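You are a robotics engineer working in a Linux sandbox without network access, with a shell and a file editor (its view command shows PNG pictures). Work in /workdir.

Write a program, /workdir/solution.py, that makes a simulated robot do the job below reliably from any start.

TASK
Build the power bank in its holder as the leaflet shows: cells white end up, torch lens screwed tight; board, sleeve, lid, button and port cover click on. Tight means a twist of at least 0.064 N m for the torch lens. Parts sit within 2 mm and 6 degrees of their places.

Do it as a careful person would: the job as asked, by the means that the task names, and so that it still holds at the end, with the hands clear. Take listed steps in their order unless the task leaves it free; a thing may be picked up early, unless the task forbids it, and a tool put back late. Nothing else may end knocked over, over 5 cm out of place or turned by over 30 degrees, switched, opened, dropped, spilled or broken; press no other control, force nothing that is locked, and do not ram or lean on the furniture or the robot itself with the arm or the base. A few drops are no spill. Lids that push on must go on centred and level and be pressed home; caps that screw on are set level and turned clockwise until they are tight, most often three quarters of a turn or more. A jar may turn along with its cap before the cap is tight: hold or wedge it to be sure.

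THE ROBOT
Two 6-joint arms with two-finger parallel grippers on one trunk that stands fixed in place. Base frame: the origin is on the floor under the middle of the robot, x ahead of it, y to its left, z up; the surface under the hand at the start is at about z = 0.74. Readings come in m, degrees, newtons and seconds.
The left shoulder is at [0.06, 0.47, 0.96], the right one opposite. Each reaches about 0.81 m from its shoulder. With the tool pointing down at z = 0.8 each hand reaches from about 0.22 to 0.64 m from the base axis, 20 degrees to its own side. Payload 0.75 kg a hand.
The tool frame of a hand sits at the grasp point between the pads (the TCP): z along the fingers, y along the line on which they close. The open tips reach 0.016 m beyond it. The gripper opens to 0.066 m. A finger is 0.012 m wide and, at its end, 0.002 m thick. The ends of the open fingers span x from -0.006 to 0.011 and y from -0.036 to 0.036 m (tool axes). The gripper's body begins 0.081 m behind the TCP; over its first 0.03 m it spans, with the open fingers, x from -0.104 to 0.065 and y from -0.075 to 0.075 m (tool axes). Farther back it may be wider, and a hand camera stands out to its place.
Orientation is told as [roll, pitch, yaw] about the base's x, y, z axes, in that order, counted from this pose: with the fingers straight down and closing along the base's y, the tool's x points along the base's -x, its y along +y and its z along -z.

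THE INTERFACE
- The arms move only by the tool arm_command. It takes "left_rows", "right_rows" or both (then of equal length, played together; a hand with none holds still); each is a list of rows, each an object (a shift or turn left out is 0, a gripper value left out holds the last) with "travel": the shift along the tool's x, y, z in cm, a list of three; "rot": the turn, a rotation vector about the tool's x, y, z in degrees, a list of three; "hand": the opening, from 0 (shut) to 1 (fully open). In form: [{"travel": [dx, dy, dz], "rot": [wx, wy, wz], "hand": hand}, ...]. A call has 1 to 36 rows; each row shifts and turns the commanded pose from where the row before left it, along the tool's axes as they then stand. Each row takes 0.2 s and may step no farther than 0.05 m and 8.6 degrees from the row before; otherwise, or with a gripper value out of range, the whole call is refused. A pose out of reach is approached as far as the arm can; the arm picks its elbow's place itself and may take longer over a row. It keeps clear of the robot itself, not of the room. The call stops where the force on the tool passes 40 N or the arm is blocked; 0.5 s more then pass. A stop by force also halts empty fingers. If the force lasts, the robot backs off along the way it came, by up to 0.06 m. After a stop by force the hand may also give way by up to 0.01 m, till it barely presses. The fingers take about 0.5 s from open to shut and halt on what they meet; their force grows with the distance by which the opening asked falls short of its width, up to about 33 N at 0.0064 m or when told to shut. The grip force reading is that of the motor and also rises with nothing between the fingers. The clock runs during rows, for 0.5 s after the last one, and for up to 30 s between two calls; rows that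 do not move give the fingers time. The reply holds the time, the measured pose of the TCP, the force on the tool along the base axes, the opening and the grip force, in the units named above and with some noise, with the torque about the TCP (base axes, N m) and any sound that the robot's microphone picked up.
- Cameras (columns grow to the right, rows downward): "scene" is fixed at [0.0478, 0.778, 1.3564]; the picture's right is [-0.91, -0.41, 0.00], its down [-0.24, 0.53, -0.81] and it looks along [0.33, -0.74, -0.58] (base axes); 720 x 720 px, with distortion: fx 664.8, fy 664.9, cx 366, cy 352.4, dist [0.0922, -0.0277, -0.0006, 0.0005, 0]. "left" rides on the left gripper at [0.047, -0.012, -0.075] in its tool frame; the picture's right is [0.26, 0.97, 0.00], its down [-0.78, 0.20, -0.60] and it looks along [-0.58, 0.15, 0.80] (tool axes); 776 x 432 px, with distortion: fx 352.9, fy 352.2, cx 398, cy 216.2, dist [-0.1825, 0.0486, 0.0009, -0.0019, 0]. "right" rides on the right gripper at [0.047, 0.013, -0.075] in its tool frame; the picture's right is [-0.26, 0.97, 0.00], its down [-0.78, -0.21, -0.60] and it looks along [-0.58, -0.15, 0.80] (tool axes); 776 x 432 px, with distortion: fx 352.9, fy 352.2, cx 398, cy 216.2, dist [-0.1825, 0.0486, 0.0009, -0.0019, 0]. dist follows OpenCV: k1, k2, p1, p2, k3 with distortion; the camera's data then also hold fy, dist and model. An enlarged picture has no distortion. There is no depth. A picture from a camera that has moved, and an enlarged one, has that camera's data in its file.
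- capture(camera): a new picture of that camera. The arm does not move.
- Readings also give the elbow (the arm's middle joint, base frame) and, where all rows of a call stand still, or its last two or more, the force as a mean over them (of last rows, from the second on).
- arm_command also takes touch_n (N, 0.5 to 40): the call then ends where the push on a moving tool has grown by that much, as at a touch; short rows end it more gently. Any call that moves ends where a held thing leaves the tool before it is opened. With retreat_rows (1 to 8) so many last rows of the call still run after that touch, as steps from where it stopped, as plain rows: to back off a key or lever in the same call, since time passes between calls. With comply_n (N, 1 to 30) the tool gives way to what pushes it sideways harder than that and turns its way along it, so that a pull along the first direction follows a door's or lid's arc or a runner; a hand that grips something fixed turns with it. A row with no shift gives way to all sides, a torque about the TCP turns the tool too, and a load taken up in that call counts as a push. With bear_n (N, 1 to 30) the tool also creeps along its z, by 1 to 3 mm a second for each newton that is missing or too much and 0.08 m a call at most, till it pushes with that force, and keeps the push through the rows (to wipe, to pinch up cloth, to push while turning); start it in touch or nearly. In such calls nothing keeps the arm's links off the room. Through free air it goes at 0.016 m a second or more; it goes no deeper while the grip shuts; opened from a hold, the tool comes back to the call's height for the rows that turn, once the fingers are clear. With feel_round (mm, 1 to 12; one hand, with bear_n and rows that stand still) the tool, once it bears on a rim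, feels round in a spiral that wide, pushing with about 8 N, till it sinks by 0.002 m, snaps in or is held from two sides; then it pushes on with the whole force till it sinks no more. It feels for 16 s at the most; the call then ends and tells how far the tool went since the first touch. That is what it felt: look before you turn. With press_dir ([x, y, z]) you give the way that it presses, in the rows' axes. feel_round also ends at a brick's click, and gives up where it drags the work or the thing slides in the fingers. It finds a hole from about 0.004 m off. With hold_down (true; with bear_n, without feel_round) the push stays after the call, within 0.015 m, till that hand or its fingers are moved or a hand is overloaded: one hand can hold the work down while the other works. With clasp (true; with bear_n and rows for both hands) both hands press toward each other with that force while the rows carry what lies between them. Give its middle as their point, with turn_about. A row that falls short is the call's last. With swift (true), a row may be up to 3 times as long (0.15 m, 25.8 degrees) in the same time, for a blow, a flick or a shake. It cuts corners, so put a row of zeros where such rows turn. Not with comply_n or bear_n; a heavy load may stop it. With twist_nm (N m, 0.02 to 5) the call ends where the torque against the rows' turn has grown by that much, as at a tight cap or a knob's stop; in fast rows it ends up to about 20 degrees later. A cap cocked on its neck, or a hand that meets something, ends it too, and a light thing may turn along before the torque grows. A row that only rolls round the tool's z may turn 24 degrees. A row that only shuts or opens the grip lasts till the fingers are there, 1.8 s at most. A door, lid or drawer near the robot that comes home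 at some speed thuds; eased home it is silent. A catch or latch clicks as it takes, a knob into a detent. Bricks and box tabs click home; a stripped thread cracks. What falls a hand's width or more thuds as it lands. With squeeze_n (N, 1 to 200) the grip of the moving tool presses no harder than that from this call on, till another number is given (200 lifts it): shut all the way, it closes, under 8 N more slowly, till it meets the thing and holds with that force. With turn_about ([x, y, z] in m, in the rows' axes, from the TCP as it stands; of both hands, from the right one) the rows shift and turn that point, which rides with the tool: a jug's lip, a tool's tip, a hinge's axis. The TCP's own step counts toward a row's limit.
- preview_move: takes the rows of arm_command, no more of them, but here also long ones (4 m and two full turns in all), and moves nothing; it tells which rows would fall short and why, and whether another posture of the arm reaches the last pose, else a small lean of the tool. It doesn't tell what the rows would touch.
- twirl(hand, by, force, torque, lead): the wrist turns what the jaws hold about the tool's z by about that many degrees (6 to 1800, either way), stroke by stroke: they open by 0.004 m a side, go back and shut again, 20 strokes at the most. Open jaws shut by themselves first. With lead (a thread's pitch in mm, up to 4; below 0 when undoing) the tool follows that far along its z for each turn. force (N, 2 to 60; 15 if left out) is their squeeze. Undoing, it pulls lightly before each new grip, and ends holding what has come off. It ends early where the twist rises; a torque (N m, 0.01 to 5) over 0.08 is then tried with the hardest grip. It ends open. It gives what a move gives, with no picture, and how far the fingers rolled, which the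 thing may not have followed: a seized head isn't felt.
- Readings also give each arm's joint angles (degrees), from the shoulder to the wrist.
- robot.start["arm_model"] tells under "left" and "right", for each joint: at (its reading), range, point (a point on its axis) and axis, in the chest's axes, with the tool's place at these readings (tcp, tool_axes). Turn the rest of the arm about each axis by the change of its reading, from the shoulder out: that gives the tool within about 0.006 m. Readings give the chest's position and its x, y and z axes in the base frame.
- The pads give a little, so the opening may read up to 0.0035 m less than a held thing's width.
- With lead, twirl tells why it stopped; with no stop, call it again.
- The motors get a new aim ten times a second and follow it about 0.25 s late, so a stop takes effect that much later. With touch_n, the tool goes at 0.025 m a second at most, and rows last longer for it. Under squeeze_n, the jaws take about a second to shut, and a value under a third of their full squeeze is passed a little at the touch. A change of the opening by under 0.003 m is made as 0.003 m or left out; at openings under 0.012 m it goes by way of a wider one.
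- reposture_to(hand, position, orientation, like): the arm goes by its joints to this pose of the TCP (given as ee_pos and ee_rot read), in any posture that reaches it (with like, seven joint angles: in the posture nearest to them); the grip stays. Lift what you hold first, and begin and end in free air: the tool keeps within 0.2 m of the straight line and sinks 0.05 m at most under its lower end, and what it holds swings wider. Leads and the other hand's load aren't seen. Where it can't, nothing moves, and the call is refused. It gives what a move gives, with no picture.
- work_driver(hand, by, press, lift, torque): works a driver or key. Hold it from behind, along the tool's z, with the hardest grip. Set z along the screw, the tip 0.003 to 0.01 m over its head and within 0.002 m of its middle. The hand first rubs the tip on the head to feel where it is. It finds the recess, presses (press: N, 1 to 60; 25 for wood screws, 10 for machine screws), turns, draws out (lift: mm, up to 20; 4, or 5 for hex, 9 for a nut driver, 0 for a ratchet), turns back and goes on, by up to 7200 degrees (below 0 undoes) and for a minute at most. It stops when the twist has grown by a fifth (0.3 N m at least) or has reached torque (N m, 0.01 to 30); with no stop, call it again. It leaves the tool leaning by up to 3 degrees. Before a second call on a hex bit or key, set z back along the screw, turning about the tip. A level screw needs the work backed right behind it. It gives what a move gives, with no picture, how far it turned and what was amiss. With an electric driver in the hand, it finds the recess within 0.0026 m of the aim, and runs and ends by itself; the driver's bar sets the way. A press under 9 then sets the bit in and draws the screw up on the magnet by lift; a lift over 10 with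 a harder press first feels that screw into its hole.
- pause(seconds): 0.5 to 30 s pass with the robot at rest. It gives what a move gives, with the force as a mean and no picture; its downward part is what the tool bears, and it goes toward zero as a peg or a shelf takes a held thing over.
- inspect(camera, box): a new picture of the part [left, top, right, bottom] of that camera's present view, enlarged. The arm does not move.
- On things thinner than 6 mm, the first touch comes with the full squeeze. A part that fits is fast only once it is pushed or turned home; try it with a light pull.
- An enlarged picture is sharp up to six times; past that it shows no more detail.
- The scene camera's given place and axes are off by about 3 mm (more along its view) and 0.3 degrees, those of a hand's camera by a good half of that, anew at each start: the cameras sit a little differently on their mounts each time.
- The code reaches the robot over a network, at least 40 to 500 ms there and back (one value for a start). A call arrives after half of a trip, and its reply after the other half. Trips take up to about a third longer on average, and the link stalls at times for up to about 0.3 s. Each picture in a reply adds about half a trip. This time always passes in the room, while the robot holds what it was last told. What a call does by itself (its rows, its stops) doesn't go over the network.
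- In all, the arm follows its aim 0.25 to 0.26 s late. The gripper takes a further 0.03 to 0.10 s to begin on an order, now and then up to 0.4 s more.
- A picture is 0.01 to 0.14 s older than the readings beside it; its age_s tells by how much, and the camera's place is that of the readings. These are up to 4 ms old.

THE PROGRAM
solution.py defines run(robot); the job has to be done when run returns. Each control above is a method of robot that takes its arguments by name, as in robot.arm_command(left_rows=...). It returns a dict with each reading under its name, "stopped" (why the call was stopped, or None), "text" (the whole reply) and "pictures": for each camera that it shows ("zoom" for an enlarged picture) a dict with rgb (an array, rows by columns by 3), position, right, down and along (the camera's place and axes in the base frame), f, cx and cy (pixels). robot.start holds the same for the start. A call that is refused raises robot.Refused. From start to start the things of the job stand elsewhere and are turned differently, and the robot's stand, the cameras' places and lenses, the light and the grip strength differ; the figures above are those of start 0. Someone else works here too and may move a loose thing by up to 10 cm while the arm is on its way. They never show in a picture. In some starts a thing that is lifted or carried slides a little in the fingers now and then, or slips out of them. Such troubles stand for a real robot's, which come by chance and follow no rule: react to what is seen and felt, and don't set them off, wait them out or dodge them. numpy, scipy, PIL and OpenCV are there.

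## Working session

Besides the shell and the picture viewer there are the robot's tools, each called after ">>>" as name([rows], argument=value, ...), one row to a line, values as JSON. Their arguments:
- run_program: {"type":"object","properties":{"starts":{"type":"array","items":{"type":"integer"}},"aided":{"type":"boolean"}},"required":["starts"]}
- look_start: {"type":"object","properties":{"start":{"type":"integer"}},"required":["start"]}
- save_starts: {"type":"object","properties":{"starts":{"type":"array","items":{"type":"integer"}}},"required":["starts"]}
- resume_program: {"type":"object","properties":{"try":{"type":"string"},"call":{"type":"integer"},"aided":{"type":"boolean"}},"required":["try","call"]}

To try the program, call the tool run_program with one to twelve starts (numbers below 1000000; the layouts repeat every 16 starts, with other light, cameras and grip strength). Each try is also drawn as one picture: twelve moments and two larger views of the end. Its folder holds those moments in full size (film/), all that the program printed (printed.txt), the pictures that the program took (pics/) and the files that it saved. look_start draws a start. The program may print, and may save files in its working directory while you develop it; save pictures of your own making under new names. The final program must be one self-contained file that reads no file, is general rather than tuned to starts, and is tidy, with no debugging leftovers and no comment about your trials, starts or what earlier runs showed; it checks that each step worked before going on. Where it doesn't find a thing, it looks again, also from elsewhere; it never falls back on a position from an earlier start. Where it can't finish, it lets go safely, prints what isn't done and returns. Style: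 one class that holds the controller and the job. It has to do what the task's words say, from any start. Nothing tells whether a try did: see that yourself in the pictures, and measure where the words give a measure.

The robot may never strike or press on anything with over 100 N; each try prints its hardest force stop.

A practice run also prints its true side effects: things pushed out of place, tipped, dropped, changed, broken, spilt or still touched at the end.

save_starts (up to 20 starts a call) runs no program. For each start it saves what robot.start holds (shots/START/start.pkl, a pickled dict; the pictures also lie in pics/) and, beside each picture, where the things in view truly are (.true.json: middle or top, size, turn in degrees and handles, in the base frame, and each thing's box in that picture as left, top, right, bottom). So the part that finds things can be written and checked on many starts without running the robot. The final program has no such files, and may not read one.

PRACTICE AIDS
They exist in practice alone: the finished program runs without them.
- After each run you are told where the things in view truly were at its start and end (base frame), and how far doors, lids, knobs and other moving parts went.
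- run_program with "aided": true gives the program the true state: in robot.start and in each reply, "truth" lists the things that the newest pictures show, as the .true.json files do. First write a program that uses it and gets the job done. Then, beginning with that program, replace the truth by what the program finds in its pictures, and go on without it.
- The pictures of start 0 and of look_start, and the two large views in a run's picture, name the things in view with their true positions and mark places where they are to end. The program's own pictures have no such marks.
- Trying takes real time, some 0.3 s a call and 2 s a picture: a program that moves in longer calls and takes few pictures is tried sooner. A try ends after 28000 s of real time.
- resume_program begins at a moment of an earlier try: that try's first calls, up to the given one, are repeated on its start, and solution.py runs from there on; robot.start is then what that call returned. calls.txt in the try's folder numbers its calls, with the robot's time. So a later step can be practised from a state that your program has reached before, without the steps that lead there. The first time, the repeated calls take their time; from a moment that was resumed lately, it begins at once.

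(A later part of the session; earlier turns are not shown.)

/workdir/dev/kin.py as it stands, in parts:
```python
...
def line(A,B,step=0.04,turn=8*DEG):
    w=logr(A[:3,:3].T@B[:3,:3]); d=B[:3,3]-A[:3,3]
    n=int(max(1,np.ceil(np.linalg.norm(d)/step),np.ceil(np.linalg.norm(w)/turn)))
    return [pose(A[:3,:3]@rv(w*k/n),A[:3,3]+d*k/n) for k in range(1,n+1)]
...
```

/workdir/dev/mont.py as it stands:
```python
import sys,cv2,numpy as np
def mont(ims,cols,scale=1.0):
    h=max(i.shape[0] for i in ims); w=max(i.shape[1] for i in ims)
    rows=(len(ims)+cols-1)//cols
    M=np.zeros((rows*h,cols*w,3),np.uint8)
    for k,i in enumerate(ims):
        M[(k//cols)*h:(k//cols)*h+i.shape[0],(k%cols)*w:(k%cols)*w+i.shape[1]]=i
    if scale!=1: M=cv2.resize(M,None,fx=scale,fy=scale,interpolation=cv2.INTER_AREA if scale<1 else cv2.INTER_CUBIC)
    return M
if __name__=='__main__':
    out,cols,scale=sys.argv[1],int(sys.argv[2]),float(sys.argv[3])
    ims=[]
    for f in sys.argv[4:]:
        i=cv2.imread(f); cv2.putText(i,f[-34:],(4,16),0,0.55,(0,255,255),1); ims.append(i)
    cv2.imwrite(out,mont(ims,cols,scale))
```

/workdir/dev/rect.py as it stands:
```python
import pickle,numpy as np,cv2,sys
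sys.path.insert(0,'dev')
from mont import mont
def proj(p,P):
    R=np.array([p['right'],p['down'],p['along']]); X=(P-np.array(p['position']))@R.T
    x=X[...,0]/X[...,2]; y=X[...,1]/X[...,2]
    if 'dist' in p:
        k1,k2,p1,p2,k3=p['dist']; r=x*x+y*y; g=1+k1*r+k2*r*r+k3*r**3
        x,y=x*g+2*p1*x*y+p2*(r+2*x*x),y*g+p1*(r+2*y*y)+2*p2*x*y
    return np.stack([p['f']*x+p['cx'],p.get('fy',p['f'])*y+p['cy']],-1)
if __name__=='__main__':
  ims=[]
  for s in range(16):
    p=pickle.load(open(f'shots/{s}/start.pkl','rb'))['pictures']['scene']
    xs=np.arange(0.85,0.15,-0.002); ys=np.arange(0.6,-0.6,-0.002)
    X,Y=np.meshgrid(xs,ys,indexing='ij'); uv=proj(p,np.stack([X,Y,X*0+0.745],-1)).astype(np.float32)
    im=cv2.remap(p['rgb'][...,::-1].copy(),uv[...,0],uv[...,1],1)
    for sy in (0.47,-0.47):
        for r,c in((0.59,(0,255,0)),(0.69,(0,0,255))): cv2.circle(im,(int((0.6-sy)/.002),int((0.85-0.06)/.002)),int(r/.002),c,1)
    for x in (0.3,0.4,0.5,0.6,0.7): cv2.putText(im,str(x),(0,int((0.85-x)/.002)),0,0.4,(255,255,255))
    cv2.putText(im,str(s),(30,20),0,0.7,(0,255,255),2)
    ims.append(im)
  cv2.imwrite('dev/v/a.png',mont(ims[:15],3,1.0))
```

>>> run_program(starts=[1,13,12,9], aided=true)

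```text
start 1: the program ran to its end; ended at 31 s after 32 calls; force stops 0; side effects: none; picture: runs/006_start1/film.png
truly, at the start (base frame, m): blue contact plate middle [0.401, -0.06, 0.752], turned -94.0 degrees; deep cell frame middle [0.407, 0.142, 0.752], turned -98.0 degrees; round cell middle [0.557, 0.377, 0.776], turned -90.0 degrees; round cell middle [0.557, 0.341, 0.776], turned -90.0 degrees; round cell middle [0.557, 0.305, 0.776], turned -90.0 degrees; round cell middle [0.557, 0.269, 0.776], turned -90.0 degrees; round cell middle [0.588, 0.192, 0.772], turned 165.0 degrees; round cell middle [0.419, 0.412, 0.772], turned 161.0 degrees; round cell middle [0.458, 0.241, 0.772], turned -157.0 degrees; round cell middle [0.519, 0.305, 0.776], turned -90.0 degrees; round cell middle [0.519, 0.269, 0.776], turned -90.0 degrees; round cell middle [0.519, 0.233, 0.776], turned -90.0 degrees; shallow cell frame middle [0.442, -0.353, 0.746], turned 15.0 degrees; red contact plate middle [0.489, -0.066, 0.756], turned -94.0 degrees; charger board middle [0.709, -0.255, 0.747], turned 106.0 degrees; power bank sleeve middle [0.576, -0.25, 0.781], turned -75.0 degrees
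truly, at the end (base frame, m): blue contact plate middle [0.401, -0.06, 0.752], turned -94.0 degrees; deep cell frame middle [0.407, 0.142, 0.752], turned -98.0 degrees; round cell middle [0.557, 0.377, 0.776], turned -90.0 degrees; round cell middle [0.557, 0.341, 0.776], turned -90.0 degrees; round cell middle [0.557, 0.305, 0.776], turned -90.0 degrees; round cell middle [0.557, 0.269, 0.776], turned -90.0 degrees; round cell middle [0.588, 0.192, 0.772], turned 165.0 degrees; round cell middle [0.419, 0.412, 0.772], turned 161.0 degrees; round cell middle [0.458, 0.241, 0.772], turned -157.0 degrees; round cell middle [0.519, 0.305, 0.776], turned -90.0 degrees; round cell middle [0.519, 0.269, 0.776], turned -90.0 degrees; round cell middle [0.519, 0.233, 0.776], turned -90.0 degrees; shallow cell frame middle [0.442, -0.353, 0.746], turned 15.0 degrees; red contact plate middle [0.489, -0.066, 0.756], turned -94.0 degrees; charger board middle [0.709, -0.255, 0.747], turned 106.0 degrees; power bank sleeve middle [0.576, -0.25, 0.781], turned -75.0 degrees
0 4.1 [0.4055 0.123  0.891 ] [0.4021, 0.124, 0.893] [0.3, 0.3, 0.3] [45.3, 30.5, 0.0, 78.0, 0.0, 71.9, 45.5] 6.407237768173218
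1 6.4 [0.4231 0.1654 0.891 ] [0.4215, 0.1654, 0.8843] [-0.2, 0.9, -44.9] [40.1, 28.9, 0.0, 82.6, 0.1, 69.5, -4.9] 9.776865243911743
2 8.7 [0.4655 0.183  0.891 ] [0.4632, 0.1831, 0.8919] [0.1, -0.5, -89.6] [35.3, 31.7, 0.0, 76.3, 0.3, 71.8, -54.4] 13.691548585891724
3 10.2 [0.524 0.164 0.86 ] [0.5234, 0.1622, 0.8626] [-0.4, -0.2, -90.0] [33.5, 47.7, 0.0, 52.9, 0.4, 79.6, -56.7] 16.184871673583984
4 11.9 [0.524 0.104 0.86 ] [0.5228, 0.1008, 0.8594] [-0.6, -19.9, -89.9] [33.0, 47.8, 0.0, 55.6, 18.4, 67.0, -62.9] 18.78979754447937
5 15.5 [0.4055 0.123  0.891 ] [0.4063, 0.1225, 0.8823] [0.2, 0.8, -0.1] [44.9, 32.2, 0.0, 77.3, 0.4, 71.2, 44.7] 23.074421644210815
6 17.8 [0.4231 0.0806 0.891 ] [0.423, 0.0819, 0.8934] [-0.2, 0.2, 45.0] [46.8, 39.5, 0.0, 62.1, 0.2, 78.2, 91.7] 25.885690212249756
7 20.1 [0.4655 0.063  0.891 ] [0.4637, 0.0611, 0.8928] [0.1, 0.2, 89.9] [45.3, 52.5, 0.0, 38.0, 0.2, 89.4, 135.1] 28.713377237319946
8 21.1 [0.524 0.044 0.86 ] [0.4841, 0.0564, 0.8797] [0.3, 0.0, 90.1] [44.2, 64.9, 0.0, 16.2, 0.3, 99.1, 134.3] 31.245062351226807
9 23.0 [0.524 0.104 0.86 ] [0.4834, 0.1177, 0.8704] [1.4, 19.3, 90.5] [33.8, 38.1, 0.0, 71.5, 19.1, 61.8, 116.2] 33.70138239860535
10 26.5 [0.4055 0.123  0.891 ] [0.3656, 0.1355, 0.904] [0.6, 0.6, 0.1] [47.6, 23.8, 0.0, 87.0, 0.1, 70.1, 47.6] 37.789286613464355
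11 28.0 [0.347 0.142 0.862] [0.3081, 0.1549, 0.8784] [0.6, 0.4, -0.2] [51.8, 16.9, 0.0, 103.4, 0.0, 60.4, 51.6] 40.14677953720093
12 29.5 [0.4055 0.123  0.891 ] [0.3668, 0.1371, 0.9118] [-0.2, -0.2, 0.1] [47.4, 22.5, 0.0, 87.5, 0.0, 69.7, 47.4] 42.71967029571533
13 31.0 [0.4055 0.123  0.971 ] [0.3665, 0.1371, 0.9798] [0.8, 0.7, 0.0] [47.4, 20.1, 0.0, 77.8, 0.0, 83.1, 47.4] 45.381624698638916
{'position': array([0.3199, 0.1241, 1.0557]), 'right': array([-0.2568,  0.9663,  0.0161]), 'down': array([0.7831, 0.1983, 0.5894]), 'along': array([ 0.5664,  0.1639, -0.8076]), 'f': 292.8, 'cx': 394.7, 'cy': 219.1, 'age_s': 0.054, 'rgb': (436, 776, 3)} 46.75870609283447
{'position': array([0.3199, 0.1241, 1.0558]), 'right': array([-0.2568,  0.9663,  0.016 ]), 'down': array([0.783 , 0.1983, 0.5895]), 'along': array([ 0.5665,  0.1638, -0.8076]), 'f': 742.6, 'cx': 382.8, 'cy': 254.7, 'age_s': 0.051, 'rgb': (436, 776, 3)} 48.12333941459656

start 13: the program ran to its end; ended at 35 s after 32 calls; force stops 0; side effects: none; picture: runs/006_start13/film.png
truly, at the start (base frame, m): blue contact plate middle [0.278, -0.002, 0.752], turned -92.0 degrees; deep cell frame middle [0.297, 0.143, 0.752], turned 23.0 degrees; round cell middle [0.48, 0.477, 0.772], turned 162.0 degrees; round cell middle [0.457, 0.391, 0.776], turned -90.0 degrees; round cell middle [0.457, 0.355, 0.776], turned -90.0 degrees; round cell middle [0.457, 0.319, 0.776], turned -90.0 degrees; round cell middle [0.345, 0.284, 0.772], turned 148.0 degrees; round cell middle [0.263, 0.381, 0.772], turned 139.0 degrees; round cell middle [0.271, 0.321, 0.772], turned -167.0 degrees; round cell middle [0.296, 0.257, 0.772], turned 140.0 degrees; round cell middle [0.419, 0.319, 0.776], turned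 -90.0 degrees; round cell middle [0.419, 0.283, 0.776], turned -90.0 degrees; shallow cell frame middle [0.31, -0.151, 0.746], turned 158.0 degrees; red contact plate middle [0.366, -0.005, 0.756], turned -92.0 degrees; charger board middle [0.431, 0.007, 0.752], turned -98.0 degrees; power bank sleeve middle [0.478, -0.246, 0.781], turned -138.0 degrees
truly, at the end (base frame, m): blue contact plate middle [0.278, -0.002, 0.752], turned -92.0 degrees; deep cell frame middle [0.297, 0.143, 0.752], turned 23.0 degrees; round cell middle [0.48, 0.477, 0.772], turned 162.0 degrees; round cell middle [0.457, 0.391, 0.776], turned -90.0 degrees; round cell middle [0.457, 0.355, 0.776], turned -90.0 degrees; round cell middle [0.457, 0.319, 0.776], turned -90.0 degrees; round cell middle [0.345, 0.284, 0.772], turned 148.0 degrees; round cell middle [0.263, 0.381, 0.772], turned 139.0 degrees; round cell middle [0.271, 0.321, 0.772], turned -167.0 degrees; round cell middle [0.296, 0.257, 0.772], turned 140.0 degrees; round cell middle [0.419, 0.319, 0.776], turned -90.0 degrees; round cell middle [0.419, 0.283, 0.776], turned -90.0 degrees; shallow cell frame middle [0.31, -0.151, 0.746], turned 158.0 degrees; red contact plate middle [0.366, -0.005, 0.756], turned -92.0 degrees; charger board middle [0.431, 0.007, 0.752], turned -98.0 degrees; power bank sleeve middle [0.478, -0.246, 0.781], turned -138.0 degrees
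0 5.4 [0.289 0.154 0.891] [0.2892, 0.1587, 0.8891] [0.7, 0.2, -0.3] [53.8, 13.6, 0.0, 106.1, -0.2, 61.0, 53.6] 7.577437877655029
1 7.8 [0.3066 0.1964 0.891 ] [0.308, 0.1968, 0.8863] [0.6, 0.6, -45.2] [48.1, 11.0, 0.0, 110.5, -0.7, 59.2, 3.2] 11.12029767036438
2 10.3 [0.349 0.214 0.891] [0.3483, 0.2154, 0.8914] [0.3, 0.4, -90.0] [41.7, 12.7, 0.0, 106.9, -0.6, 60.4, -48.0] 14.951847076416016
3 11.9 [0.401 0.225 0.86 ] [0.3973, 0.2267, 0.8603] [0.1, 0.5, -89.9] [36.0, 20.8, 0.0, 101.2, -0.6, 58.2, -53.6] 17.588430643081665
4 14.0 [0.401 0.165 0.86 ] [0.4021, 0.1624, 0.8636] [0.5, -19.8, -90.5] [35.1, 21.7, 0.0, 101.7, 22.0, 46.8, -69.1] 21.1528000831604
5 17.6 [0.289 0.154 0.891] [0.2894, 0.1583, 0.8822] [1.3, 0.4, 0.2] [53.9, 14.7, 0.0, 106.0, -0.5, 60.6, 54.3] 25.332813024520874
6 20.0 [0.3066 0.1116 0.891 ] [0.3081, 0.1144, 0.8916] [-0.1, -0.7, 45.2] [55.4, 20.8, 0.0, 94.4, -0.7, 64.8, 100.9] 28.870408296585083
7 22.4 [0.349 0.094 0.891] [0.3484, 0.0958, 0.8904] [-0.5, -0.4, 89.7] [52.6, 27.7, 0.0, 83.3, -0.6, 69.0, 142.5] 31.93425679206848
8 24.0 [0.401 0.105 0.86 ] [0.4005, 0.1082, 0.8595] [-0.2, -0.7, 90.2] [47.0, 34.8, 0.0, 77.3, -0.6, 68.2, 137.3] 34.23988318443298
9 25.9 [0.401 0.165 0.86 ] [0.4005, 0.165, 0.8521] [0.6, 19.0, 90.2] [35.0, 23.0, 0.0, 101.9, 22.1, 46.5, 111.0] 37.45783233642578
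10 29.5 [0.289 0.154 0.891] [0.2922, 0.1553, 0.8837] [1.0, 0.1, 0.4] [53.8, 14.9, 0.0, 105.3, -0.6, 60.7, 54.5] 41.439929246902466
11 31.1 [0.237 0.143 0.862] [0.2396, 0.1435, 0.8578] [1.2, -0.1, -0.1] [61.5, 14.8, 0.0, 111.5, -0.7, 54.8, 61.9] 44.531705141067505
12 32.7 [0.289 0.154 0.891] [0.2896, 0.1581, 0.8827] [1.2, 0.1, 0.0] [53.9, 14.5, 0.0, 106.2, -0.7, 60.3, 54.3] 47.27709627151489
13 34.3 [0.289 0.154 0.971] [0.2903, 0.1572, 0.9596] [1.5, 0.3, 0.0] [54.0, 9.1, 0.0, 97.9, -0.7, 74.5, 54.2] 50.35202074050903
{'position': array([0.2426, 0.1421, 1.0348]), 'right': array([-0.2559,  0.9664,  0.0269]), 'down': array([0.7787, 0.1896, 0.5981]), 'along': array([ 0.5729,  0.174 , -0.801 ]), 'f': 292.8, 'cx': 394.7, 'cy': 219.1, 'age_s': 0.083, 'rgb': (436, 776, 3)} 51.608617067337036
{'position': array([0.2426, 0.1421, 1.0349]), 'right': array([-0.2559,  0.9664,  0.0268]), 'down': array([0.7786, 0.1897, 0.5981]), 'along': array([ 0.5729,  0.1739, -0.801 ]), 'f': 742.6, 'cx': 382.8, 'cy': 254.7, 'age_s': 0.084, 'rgb': (436, 776, 3)} 52.847827672958374

start 12: the program ran to its end; ended at 35 s after 32 calls; force stops 0; side effects: none; picture: runs/006_start12/film.png
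truly, at the start (base frame, m): blue contact plate middle [0.35, -0.075, 0.752], turned -90.0 degrees; deep cell frame middle [0.363, 0.085, 0.752], turned 92.0 degrees; round cell middle [0.507, 0.377, 0.776], turned -90.0 degrees; round cell middle [0.507, 0.341, 0.776], turned -90.0 degrees; round cell middle [0.507, 0.305, 0.776], turned -90.0 degrees; round cell middle [0.558, 0.243, 0.772], turned 38.0 degrees; round cell middle [0.554, 0.074, 0.772], turned 131.0 degrees; round cell middle [0.377, 0.257, 0.772], turned -137.0 degrees; round cell middle [0.469, 0.341, 0.776], turned -90.0 degrees; round cell middle [0.469, 0.305, 0.776], turned -90.0 degrees; round cell middle [0.469, 0.269, 0.776], turned -90.0 degrees; round cell middle [0.369, 0.193, 0.772], turned 174.0 degrees; shallow cell frame middle [0.35, -0.225, 0.746], turned 85.0 degrees; red contact plate middle [0.438, -0.075, 0.756], turned -90.0 degrees; charger board middle [0.526, -0.075, 0.754], turned -90.0 degrees; power bank sleeve middle [0.636, -0.215, 0.781], turned 119.0 degrees
truly, at the end (base frame, m): blue contact plate middle [0.35, -0.075, 0.752], turned -90.0 degrees; deep cell frame middle [0.363, 0.085, 0.752], turned 92.0 degrees; round cell middle [0.507, 0.377, 0.776], turned -90.0 degrees; round cell middle [0.507, 0.341, 0.776], turned -90.0 degrees; round cell middle [0.507, 0.305, 0.776], turned -90.0 degrees; round cell middle [0.558, 0.243, 0.772], turned 38.0 degrees; round cell middle [0.554, 0.074, 0.772], turned 131.0 degrees; round cell middle [0.377, 0.257, 0.772], turned -137.0 degrees; round cell middle [0.469, 0.341, 0.776], turned -90.0 degrees; round cell middle [0.469, 0.305, 0.776], turned -90.0 degrees; round cell middle [0.469, 0.269, 0.776],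 turned -90.0 degrees; round cell middle [0.369, 0.193, 0.772], turned 174.0 degrees; shallow cell frame middle [0.35, -0.225, 0.746], turned 85.0 degrees; red contact plate middle [0.438, -0.075, 0.756], turned -90.0 degrees; charger board middle [0.526, -0.075, 0.754], turned -90.0 degrees; power bank sleeve middle [0.636, -0.215, 0.781], turned 119.0 degrees
0 4.4 [0.358 0.09  0.891] [0.3579, 0.0936, 0.8952] [0.3, 0.2, 0.1] [51.7, 29.1, 0.0, 80.0, 0.0, 71.3, 51.7] 7.256112098693848
1 6.9 [0.3756 0.1324 0.891 ] [0.3748, 0.1317, 0.8841] [0.0, 1.0, -44.7] [47.0, 27.0, 0.0, 85.8, 0.0, 68.2, 2.3] 10.539306640625
2 9.4 [0.418 0.15  0.891] [0.4151, 0.15, 0.8925] [-0.1, -0.2, -89.8] [42.0, 28.6, 0.0, 81.3, 0.1, 70.0, -47.9] 14.226590633392334
3 11.1 [0.473 0.155 0.86 ] [0.4705, 0.1532, 0.8601] [0.0, -0.2, -89.6] [37.6, 38.8, 0.0, 70.0, 0.1, 71.1, -52.1] 16.759443283081055
4 13.0 [0.473 0.095 0.86 ] [0.4733, 0.0927, 0.8618] [0.2, -20.2, -90.2] [36.8, 38.9, 0.0, 71.9, 18.9, 58.0, -61.9] 19.451850175857544
5 16.7 [0.358 0.09  0.891] [0.357, 0.0912, 0.8798] [1.2, 0.8, -0.2] [51.9, 31.1, 0.0, 79.8, -0.1, 70.7, 51.7] 24.102047443389893
6 19.3 [0.3756 0.0476 0.891 ] [0.376, 0.0481, 0.8926] [0.1, -0.1, 45.2] [53.2, 38.8, 0.0, 63.5, -0.1, 77.7, 98.3] 27.03055167198181
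7 21.8 [0.418 0.03  0.891] [0.4188, 0.028, 0.8909] [-0.2, 0.1, 89.9] [50.9, 50.4, 0.0, 42.5, -0.1, 87.0, 140.8] 30.80236577987671
8 23.1 [0.473 0.035 0.86 ] [0.4676, 0.0361, 0.8643] [0.1, -0.2, 90.6] [46.8, 65.6, 0.0, 17.9, 0.0, 96.7, 137.3] 33.20864677429199
9 25.1 [0.473 0.095 0.86 ] [0.4628, 0.0953, 0.8526] [1.1, 19.4, 90.6] [37.2, 38.5, 0.0, 74.4, 19.1, 57.2, 118.6] 35.967286825180054
10 28.9 [0.358 0.09  0.891] [0.3488, 0.0884, 0.8867] [0.7, 0.5, 0.3] [52.9, 29.7, 0.0, 80.7, 0.1, 70.5, 53.1] 41.673903703689575
11 30.6 [0.303 0.085 0.862] [0.2935, 0.0859, 0.8605] [0.9, 0.5, 0.0] [58.7, 26.8, 0.0, 91.3, 0.0, 63.1, 58.7] 44.522518157958984
12 32.3 [0.358 0.09  0.891] [0.3461, 0.0916, 0.8985] [0.0, -0.1, 0.4] [52.9, 27.5, 0.0, 82.0, 0.0, 70.5, 53.3] 47.55959677696228
13 34.0 [0.358 0.09  0.971] [0.3449, 0.093, 0.9665] [1.2, 0.8, 0.2] [52.9, 25.0, 0.0, 72.8, 0.0, 83.7, 53.1] 50.86319303512573
{'position': array([0.2984, 0.0788, 1.0423]), 'right': array([-0.2588,  0.9656,  0.0253]), 'down': array([0.7847, 0.195 , 0.5886]), 'along': array([ 0.5634,  0.1722, -0.808 ]), 'f': 292.8, 'cx': 394.7, 'cy': 219.1, 'age_s': 0.031, 'rgb': (436, 776, 3)} 52.34142255783081
{'position': array([0.2984, 0.0789, 1.0424]), 'right': array([-0.2588,  0.9656,  0.0255]), 'down': array([0.7847, 0.1949, 0.5885]), 'along': array([ 0.5633,  0.1723, -0.8081]), 'f': 742.6, 'cx': 382.8, 'cy': 254.7, 'age_s': 0.048, 'rgb': (436, 776, 3)} 53.716917276382446

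start 9: the program ran to its end; ended at 34 s after 32 calls; force stops 0; side effects: none; picture: runs/006_start9/film.png
truly, at the start (base frame, m): blue contact plate middle [0.35, -0.075, 0.752], turned -90.0 degrees; deep cell frame middle [0.299, 0.122, 0.752], turned -91.0 degrees; round cell middle [0.502, 0.377, 0.776], turned -91.0 degrees; round cell middle [0.501, 0.341, 0.776], turned -91.0 degrees; round cell middle [0.5, 0.305, 0.776], turned -91.0 degrees; round cell middle [0.55, 0.268, 0.772], turned 168.0 degrees; round cell middle [0.557, 0.089, 0.772], turned 131.0 degrees; round cell middle [0.327, 0.446, 0.772], turned -178.0 degrees; round cell middle [0.384, 0.224, 0.772], turned -102.0 degrees; round cell middle [0.462, 0.306, 0.776], turned -91.0 degrees; round cell middle [0.462, 0.27, 0.776], turned -91.0 degrees; round cell middle [0.375, 0.103, 0.772], turned -36.0 degrees; shallow cell frame middle [0.42, -0.243, 0.746], turned 161.0 degrees; red contact plate middle [0.438, -0.075, 0.756], turned -90.0 degrees; charger board middle [0.556, -0.192, 0.747], turned 20.0 degrees; power bank sleeve middle [0.64, -0.272, 0.781], turned -178.0 degrees
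truly, at the end (base frame, m): blue contact plate middle [0.35, -0.075, 0.752], turned -90.0 degrees; deep cell frame middle [0.299, 0.122, 0.752], turned -91.0 degrees; round cell middle [0.502, 0.377, 0.776], turned -91.0 degrees; round cell middle [0.501, 0.341, 0.776], turned -91.0 degrees; round cell middle [0.5, 0.305, 0.776], turned -91.0 degrees; round cell middle [0.55, 0.268, 0.772], turned 168.0 degrees; round cell middle [0.557, 0.089, 0.772], turned 131.0 degrees; round cell middle [0.327, 0.446, 0.772], turned -178.0 degrees; round cell middle [0.384, 0.224, 0.772], turned -102.0 degrees; round cell middle [0.462, 0.306, 0.776], turned -91.0 degrees; round cell middle [0.462, 0.27, 0.776], turned -91.0 degrees; round cell middle [0.375, 0.103, 0.772], turned -36.0 degrees; shallow cell frame middle [0.42, -0.243, 0.746], turned 161.0 degrees; red contact plate middle [0.438, -0.075, 0.756], turned -90.0 degrees; charger board middle [0.556, -0.192, 0.747], turned 20.0 degrees; power bank sleeve middle [0.64, -0.272, 0.781], turned -178.0 degrees
0 4.5 [0.326  0.1085 0.891 ] [0.3278, 0.1057, 0.8951] [-0.5, -0.3, 0.2] [53.6, 23.4, 0.0, 89.6, 0.1, 66.5, 53.7] 7.180522680282593
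1 6.9 [0.3436 0.1509 0.891 ] [0.3429, 0.1491, 0.8851] [0.0, 0.7, -44.9] [48.6, 20.8, 0.0, 95.8, 0.1, 64.1, 3.6] 10.566804885864258
2 9.3 [0.386  0.1685 0.891 ] [0.3836, 0.1676, 0.8917] [-0.2, -0.2, -89.9] [42.9, 22.4, 0.0, 91.8, 0.3, 65.9, -47.1] 14.675939798355103
3 11.1 [0.473 0.155 0.86 ] [0.4713, 0.1543, 0.8609] [-0.1, -0.3, -89.8] [37.4, 38.7, 0.0, 70.0, 0.3, 71.2, -52.6] 17.456692218780518
4 13.0 [0.473 0.095 0.86 ] [0.4717, 0.0917, 0.8641] [-0.1, -20.1, -90.1] [36.9, 38.8, 0.0, 71.7, 18.9, 58.7, -61.6] 20.39342999458313
5 16.6 [0.326  0.1085 0.891 ] [0.3276, 0.1076, 0.8854] [0.5, 0.5, -0.1] [53.5, 24.6, 0.0, 89.6, 0.1, 66.5, 53.3] 24.78981065750122
6 19.0 [0.3436 0.0661 0.891 ] [0.3451, 0.0667, 0.8925] [-0.2, 0.2, 44.8] [54.7, 31.6, 0.0, 76.3, 0.2, 71.9, 99.4] 27.941843509674072
7 21.4 [0.386  0.0485 0.891 ] [0.3857, 0.0477, 0.8921] [-0.1, 0.3, 89.8] [52.3, 40.0, 0.0, 61.5, 0.1, 78.2, 142.0] 30.710196495056152
8 22.9 [0.473 0.035 0.86 ] [0.4682, 0.0352, 0.8627] [0.0, 0.1, 90.1] [46.8, 65.7, 0.0, 17.9, 0.1, 96.3, 136.9] 33.62453246116638
9 24.9 [0.473 0.095 0.86 ] [0.4665, 0.0956, 0.8492] [1.3, 19.4, 90.5] [36.9, 39.4, 0.0, 73.4, 19.3, 57.6, 118.1] 36.247292041778564
10 28.5 [0.326  0.1085 0.891 ] [0.3204, 0.1086, 0.887] [0.5, 0.6, 0.1] [54.1, 23.6, 0.0, 90.9, 0.2, 66.2, 54.1] 41.381885290145874
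11 30.3 [0.239 0.122 0.862] [0.2334, 0.1242, 0.8607] [0.7, 0.4, -0.2] [63.3, 16.5, 0.0, 108.0, 0.1, 56.3, 63.1] 44.14189147949219
12 32.1 [0.326  0.1085 0.891 ] [0.3191, 0.1115, 0.8943] [0.0, 0.0, 0.0] [54.1, 22.1, 0.0, 91.8, 0.0, 66.1, 54.1] 46.79082942008972
13 33.8 [0.326  0.1085 0.971 ] [0.3197, 0.111, 0.9636] [1.1, 0.8, -0.1] [54.1, 19.0, 0.0, 82.7, 0.0, 79.7, 53.9] 50.721238136291504
{'position': array([0.2735, 0.0978, 1.0393]), 'right': array([-0.2541,  0.967 ,  0.0209]), 'down': array([0.7842, 0.1934, 0.5896]), 'along': array([ 0.5661,  0.1662, -0.8074]), 'f': 292.8, 'cx': 394.7, 'cy': 219.1, 'age_s': 0.033, 'rgb': (436, 776, 3)} 51.90009880065918
{'position': array([0.2735, 0.0978, 1.0394]), 'right': array([-0.2542,  0.967 ,  0.0207]), 'down': array([0.7841, 0.1935, 0.5896]), 'along': array([ 0.5661,  0.1661, -0.8074]), 'f': 742.6, 'cx': 382.8, 'cy': 254.7, 'age_s': 0.023, 'rgb': (436, 776, 3)} 52.99030900001526
```

```bash
cd /workdir; ls -la runs/006*; ls runs
```

```text
runs/006_start1:
total 21924
drwxr-xr-x  4 agent agent     4096 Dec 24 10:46 .
drwxr-xr-x 10 agent agent     4096 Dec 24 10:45 ..
-rw-r--r--  1 agent agent      619 Jan  1  1970 calls.txt
drwxr-xr-x  2 agent agent     4096 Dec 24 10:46 film
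-rw-r--r--  1 agent agent  1055558 Jan  1  1970 film.png
-rw-r--r--  1 agent agent 21356959 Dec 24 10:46 log.pkl
drwxr-xr-x  2 agent agent     4096 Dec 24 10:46 pics
-rw-r--r--  1 agent agent     2386 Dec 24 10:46 printed.txt
-rw-r--r--  1 agent agent     4351 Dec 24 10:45 solution.py

runs/006_start12:
total 21812
drwxr-xr-x  4 agent agent     4096 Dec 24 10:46 .
drwxr-xr-x 10 agent agent     4096 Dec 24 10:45 ..
-rw-r--r--  1 agent agent      619 Jan  1  1970 calls.txt
drwxr-xr-x  2 agent agent     4096 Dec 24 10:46 film
-rw-r--r--  1 agent agent   939676 Jan  1  1970 film.png
-rw-r--r--  1 agent agent 21357010 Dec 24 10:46 log.pkl
drwxr-xr-x  2 agent agent     4096 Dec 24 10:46 pics
-rw-r--r--  1 agent agent     2360 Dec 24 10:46 printed.txt
-rw-r--r--  1 agent agent     4351 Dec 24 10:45 solution.py

runs/006_start13:
total 21680
drwxr-xr-x  4 agent agent     4096 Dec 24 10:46 .
drwxr-xr-x 10 agent agent     4096 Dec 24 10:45 ..
-rw-r--r--  1 agent agent      621 Jan  1  1970 calls.txt
drwxr-xr-x  2 agent agent     4096 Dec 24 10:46 film
-rw-r--r--  1 agent agent   804978 Jan  1  1970 film.png
-rw-r--r--  1 agent agent 21356942 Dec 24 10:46 log.pkl
drwxr-xr-x  2 agent agent     4096 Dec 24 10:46 pics
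-rw-r--r--  1 agent agent     2386 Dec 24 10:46 printed.txt
-rw-r--r--  1 agent agent     4351 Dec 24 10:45 solution.py

runs/006_start9:
total 21844
drwxr-xr-x  4 agent agent     4096 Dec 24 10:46 .
drwxr-xr-x 10 agent agent     4096 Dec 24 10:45 ..
-rw-r--r--  1 agent agent      619 Jan  1  1970 calls.txt
drwxr-xr-x  2 agent agent     4096 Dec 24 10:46 film
-rw-r--r--  1 agent agent   973223 Jan  1  1970 film.png
-rw-r--r--  1 agent agent 21357096 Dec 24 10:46 log.pkl
drwxr-xr-x  2 agent agent     4096 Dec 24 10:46 pics
-rw-r--r--  1 agent agent     2389 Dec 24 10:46 printed.txt
-rw-r--r--  1 agent agent     4351 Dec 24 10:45 solution.py
002_start0
003_start1
004_start1
005_start1
006_start1
006_start12
006_start13
006_start9
```

```bash
cd /workdir; df -h /workdir | tail -1; R=runs/006_start12/pics; ls $R | grep png | tr '\n' ' '; python3 dev/mont.py dev/v/a.png 2 1.0 $R/0{02,04,05,06,09,11}_left.png
```

```text
/dev/vda        252G  1.6G   80G   2% /
000_left.png 000_right.png 000_scene.png 002_scene.png 004_left.png 006_left.png 009_left.png 011_left.png 013_left.png 016_left.png 018_left.png 021_left.png 023_left.png 025_left.png 028_left.png 030_left.png 032_left.png 035_left.png 036_zoom.png 037_zoom.png [ WARN:0@0.009] global loadsave.cpp:275 findDecoder imread_('runs/006_start12/pics/002_left.png'): can't open/read file: check file path/integrity
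[ WARN:0@0.020] global loadsave.cpp:275 findDecoder imread_('runs/006_start12/pics/005_left.png'): can't open/read file: check file path/integrity
Traceback (most recent call last):
  File "/workdir/dev/mont.py", line 15, in <module>
    cv2.imwrite(out,mont(ims,cols,scale))
                    ~~~~^^^^^^^^^^^^^^^^
  File "/workdir/dev/mont.py", line 3, in mont
    h=max(i.shape[0] for i in ims); w=max(i.shape[1] for i in ims)
  File "/workdir/dev/mont.py", line 3, in <genexpr>
    h=max(i.shape[0] for i in ims); w=max(i.shape[1] for i in ims)
          ^^^^^^^
AttributeError: 'NoneType' object has no attribute 'shape'
```

View /workdir/dev/v/a.png

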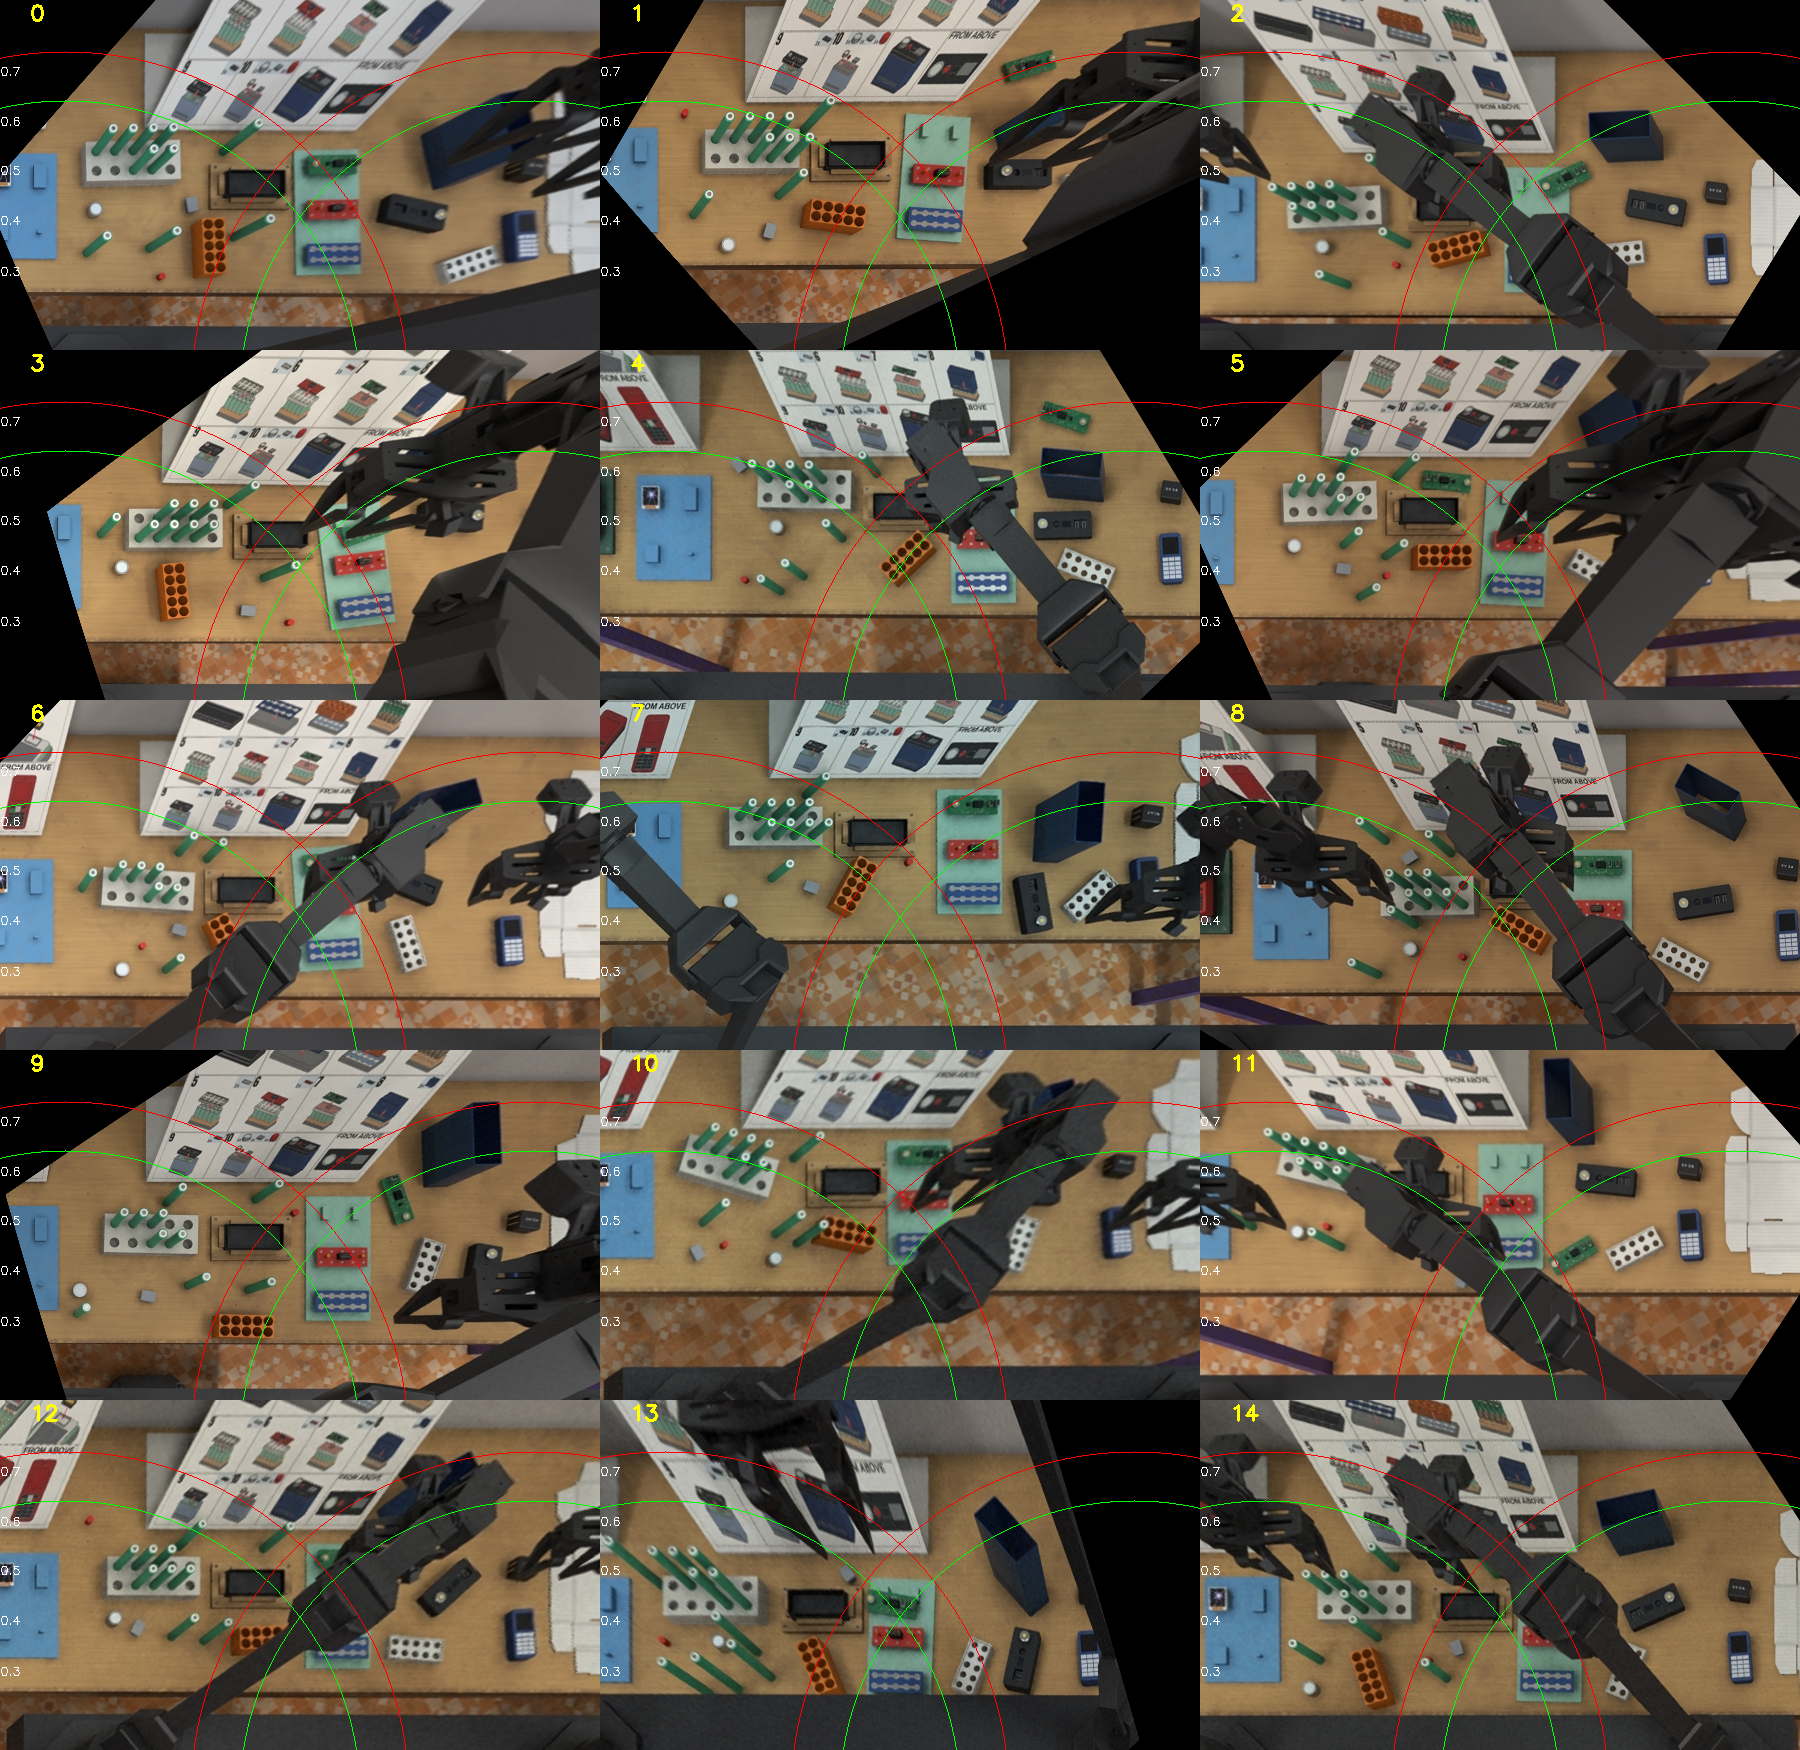

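```bash
cd /workdir; rm dev/v/a.png; R=runs/006_start12/pics; python3 dev/mont.py dev/v/a.png 2 1.0 $R/0{04,09,11,13,23,25}_left.png
```

```text
(no output)
```

View /workdir/dev/v/a.png

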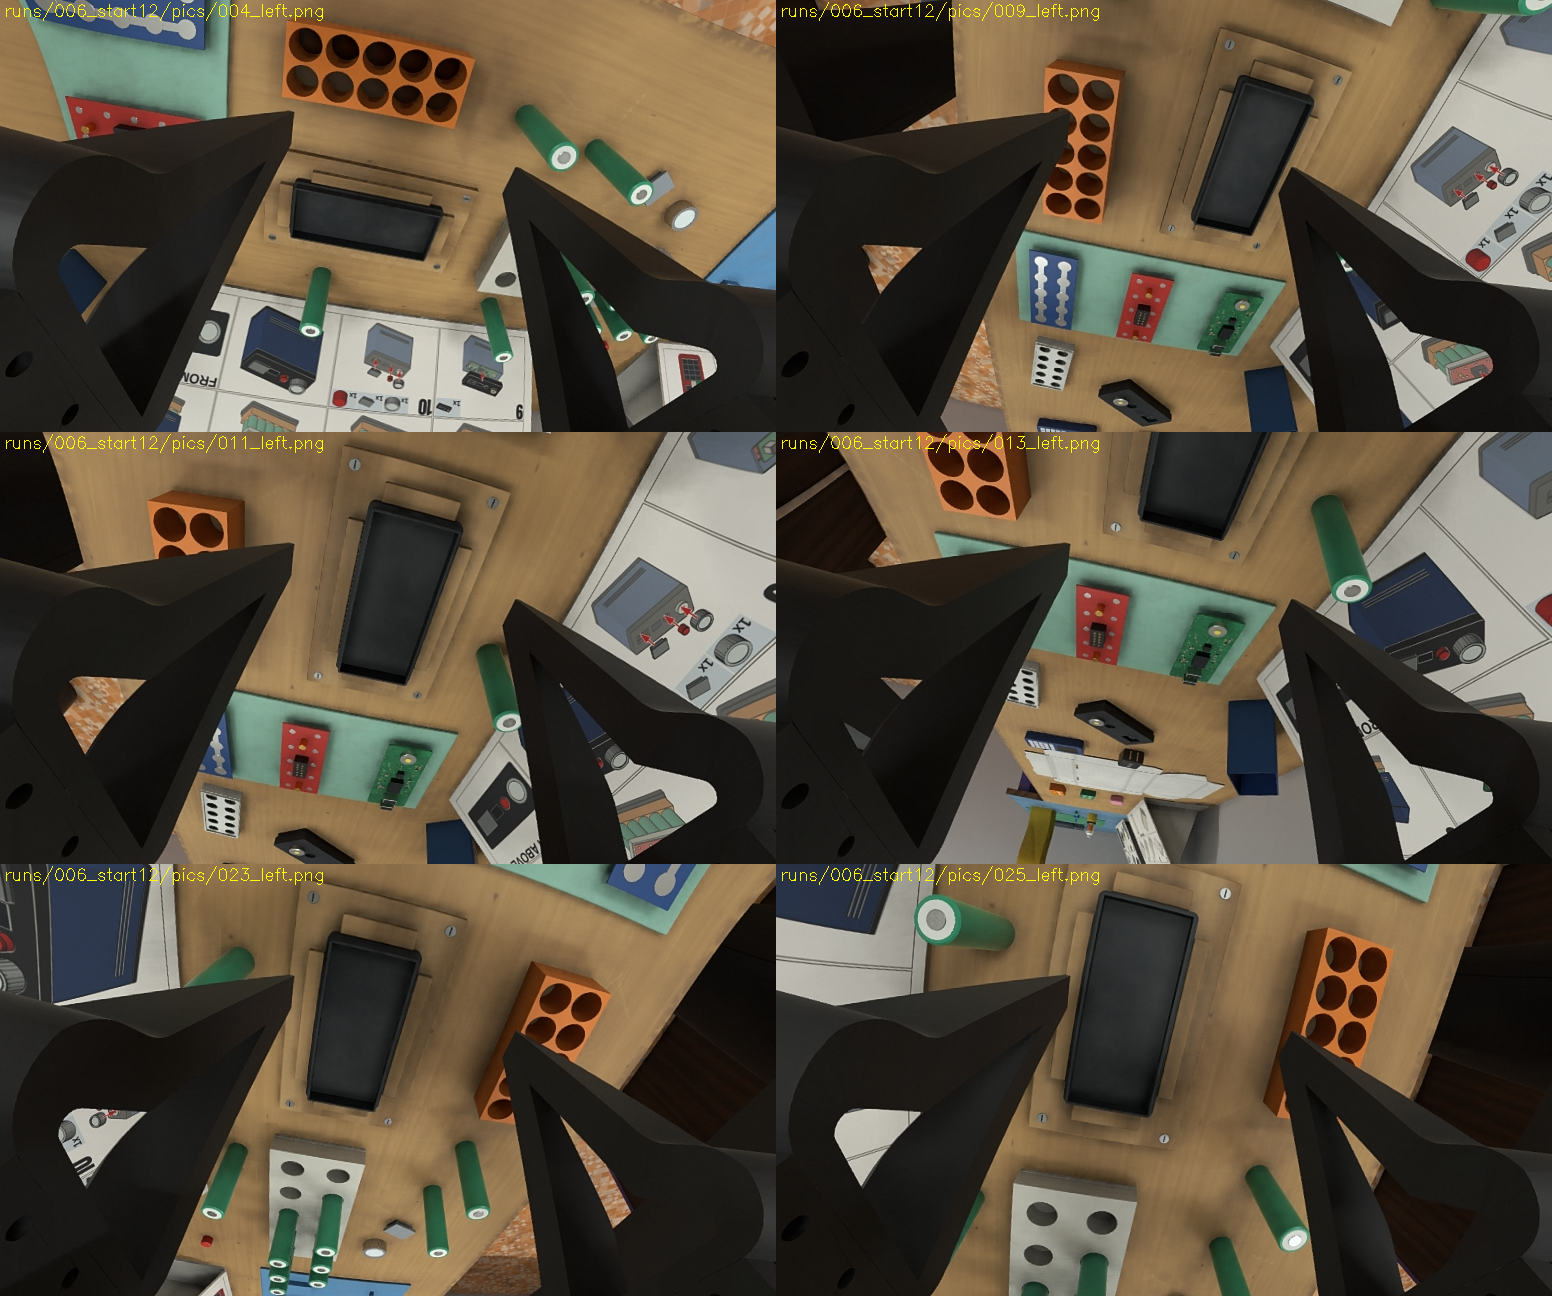

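```bash
cd /workdir; cat > dev/ortho.py <<'E'
import numpy as np,cv2,json,sys
sys.path.insert(0,'dev')
from rect import proj
from mont import mont
def load(f):
    p=json.load(open(f+'.json')); p['rgb']=cv2.imread(f+'.png')[...,::-1].copy(); return p
def ortho(p,c,yaw,z,L=0.17,W=0.11,res=0.0002,gamma=1):
    a=np.radians(yaw); ex=np.array([np.cos(a),np.sin(a),0]); ey=np.array([-np.sin(a),np.cos(a),0])
    xs=np.arange(-L/2,L/2,res); ys=np.arange(W/2,-W/2,-res)
    X,Y=np.meshgrid(xs,ys); P=np.array([c[0],c[1],z])+X[...,None]*ex+Y[...,None]*ey
    uv=proj(p,P).astype(np.float32); im=cv2.remap(p['rgb'][...,::-1].copy(),uv[...,0],uv[...,1],cv2.INTER_CUBIC)
    im=(255*(im/255.)**gamma).astype(np.uint8)
    for k in range(-10,11):
        u=int(round((k*0.01+L/2)/res)); v=int(round((W/2-k*0.01)/res))
        cv2.line(im,(u,0),(u,8),(0,255,255)); cv2.putText(im,str(k*10),(u-10,20),0,0.4,(0,255,255))
        cv2.line(im,(0,v),(8,v),(0,255,255)); cv2.putText(im,str(k*10),(10,v+4),0,0.4,(0,255,255))
        for j in range(-10,11): cv2.circle(im,(u,int(round((W/2-j*0.01)/res))),1,(255,0,255),-1)
    return im
E
python3 - <<'E'
import sys; sys.path.insert(0,'dev')
from ortho import *
R='runs/003_start1/pics/'
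ims=[ortho(load(R+'013_zoom'),(0.523,0.10),-90,0.746,gamma=0.6),ortho(load(R+'014_zoom'),(0.407,0.142),-98,0.764),
ortho(load(R+'015_zoom'),(0.489,-0.066),-94,0.7526,W=0.07),ortho(load(R+'016_zoom'),(0.401,-0.06),-94,0.753,W=0.07),
ortho(load(R+'017_zoom'),(0.709,-0.255),106+180,0.7455,W=0.07),ortho(load(R+'018_zoom'),(0.50,-0.235),-88,0.755,W=0.07,gamma=0.5)]
M=np.vstack([np.hstack(ims[i:i+2]) for i in (0,2,4)]); cv2.imwrite('dev/v/a.png',M)
E
```

```text
(no output)
```

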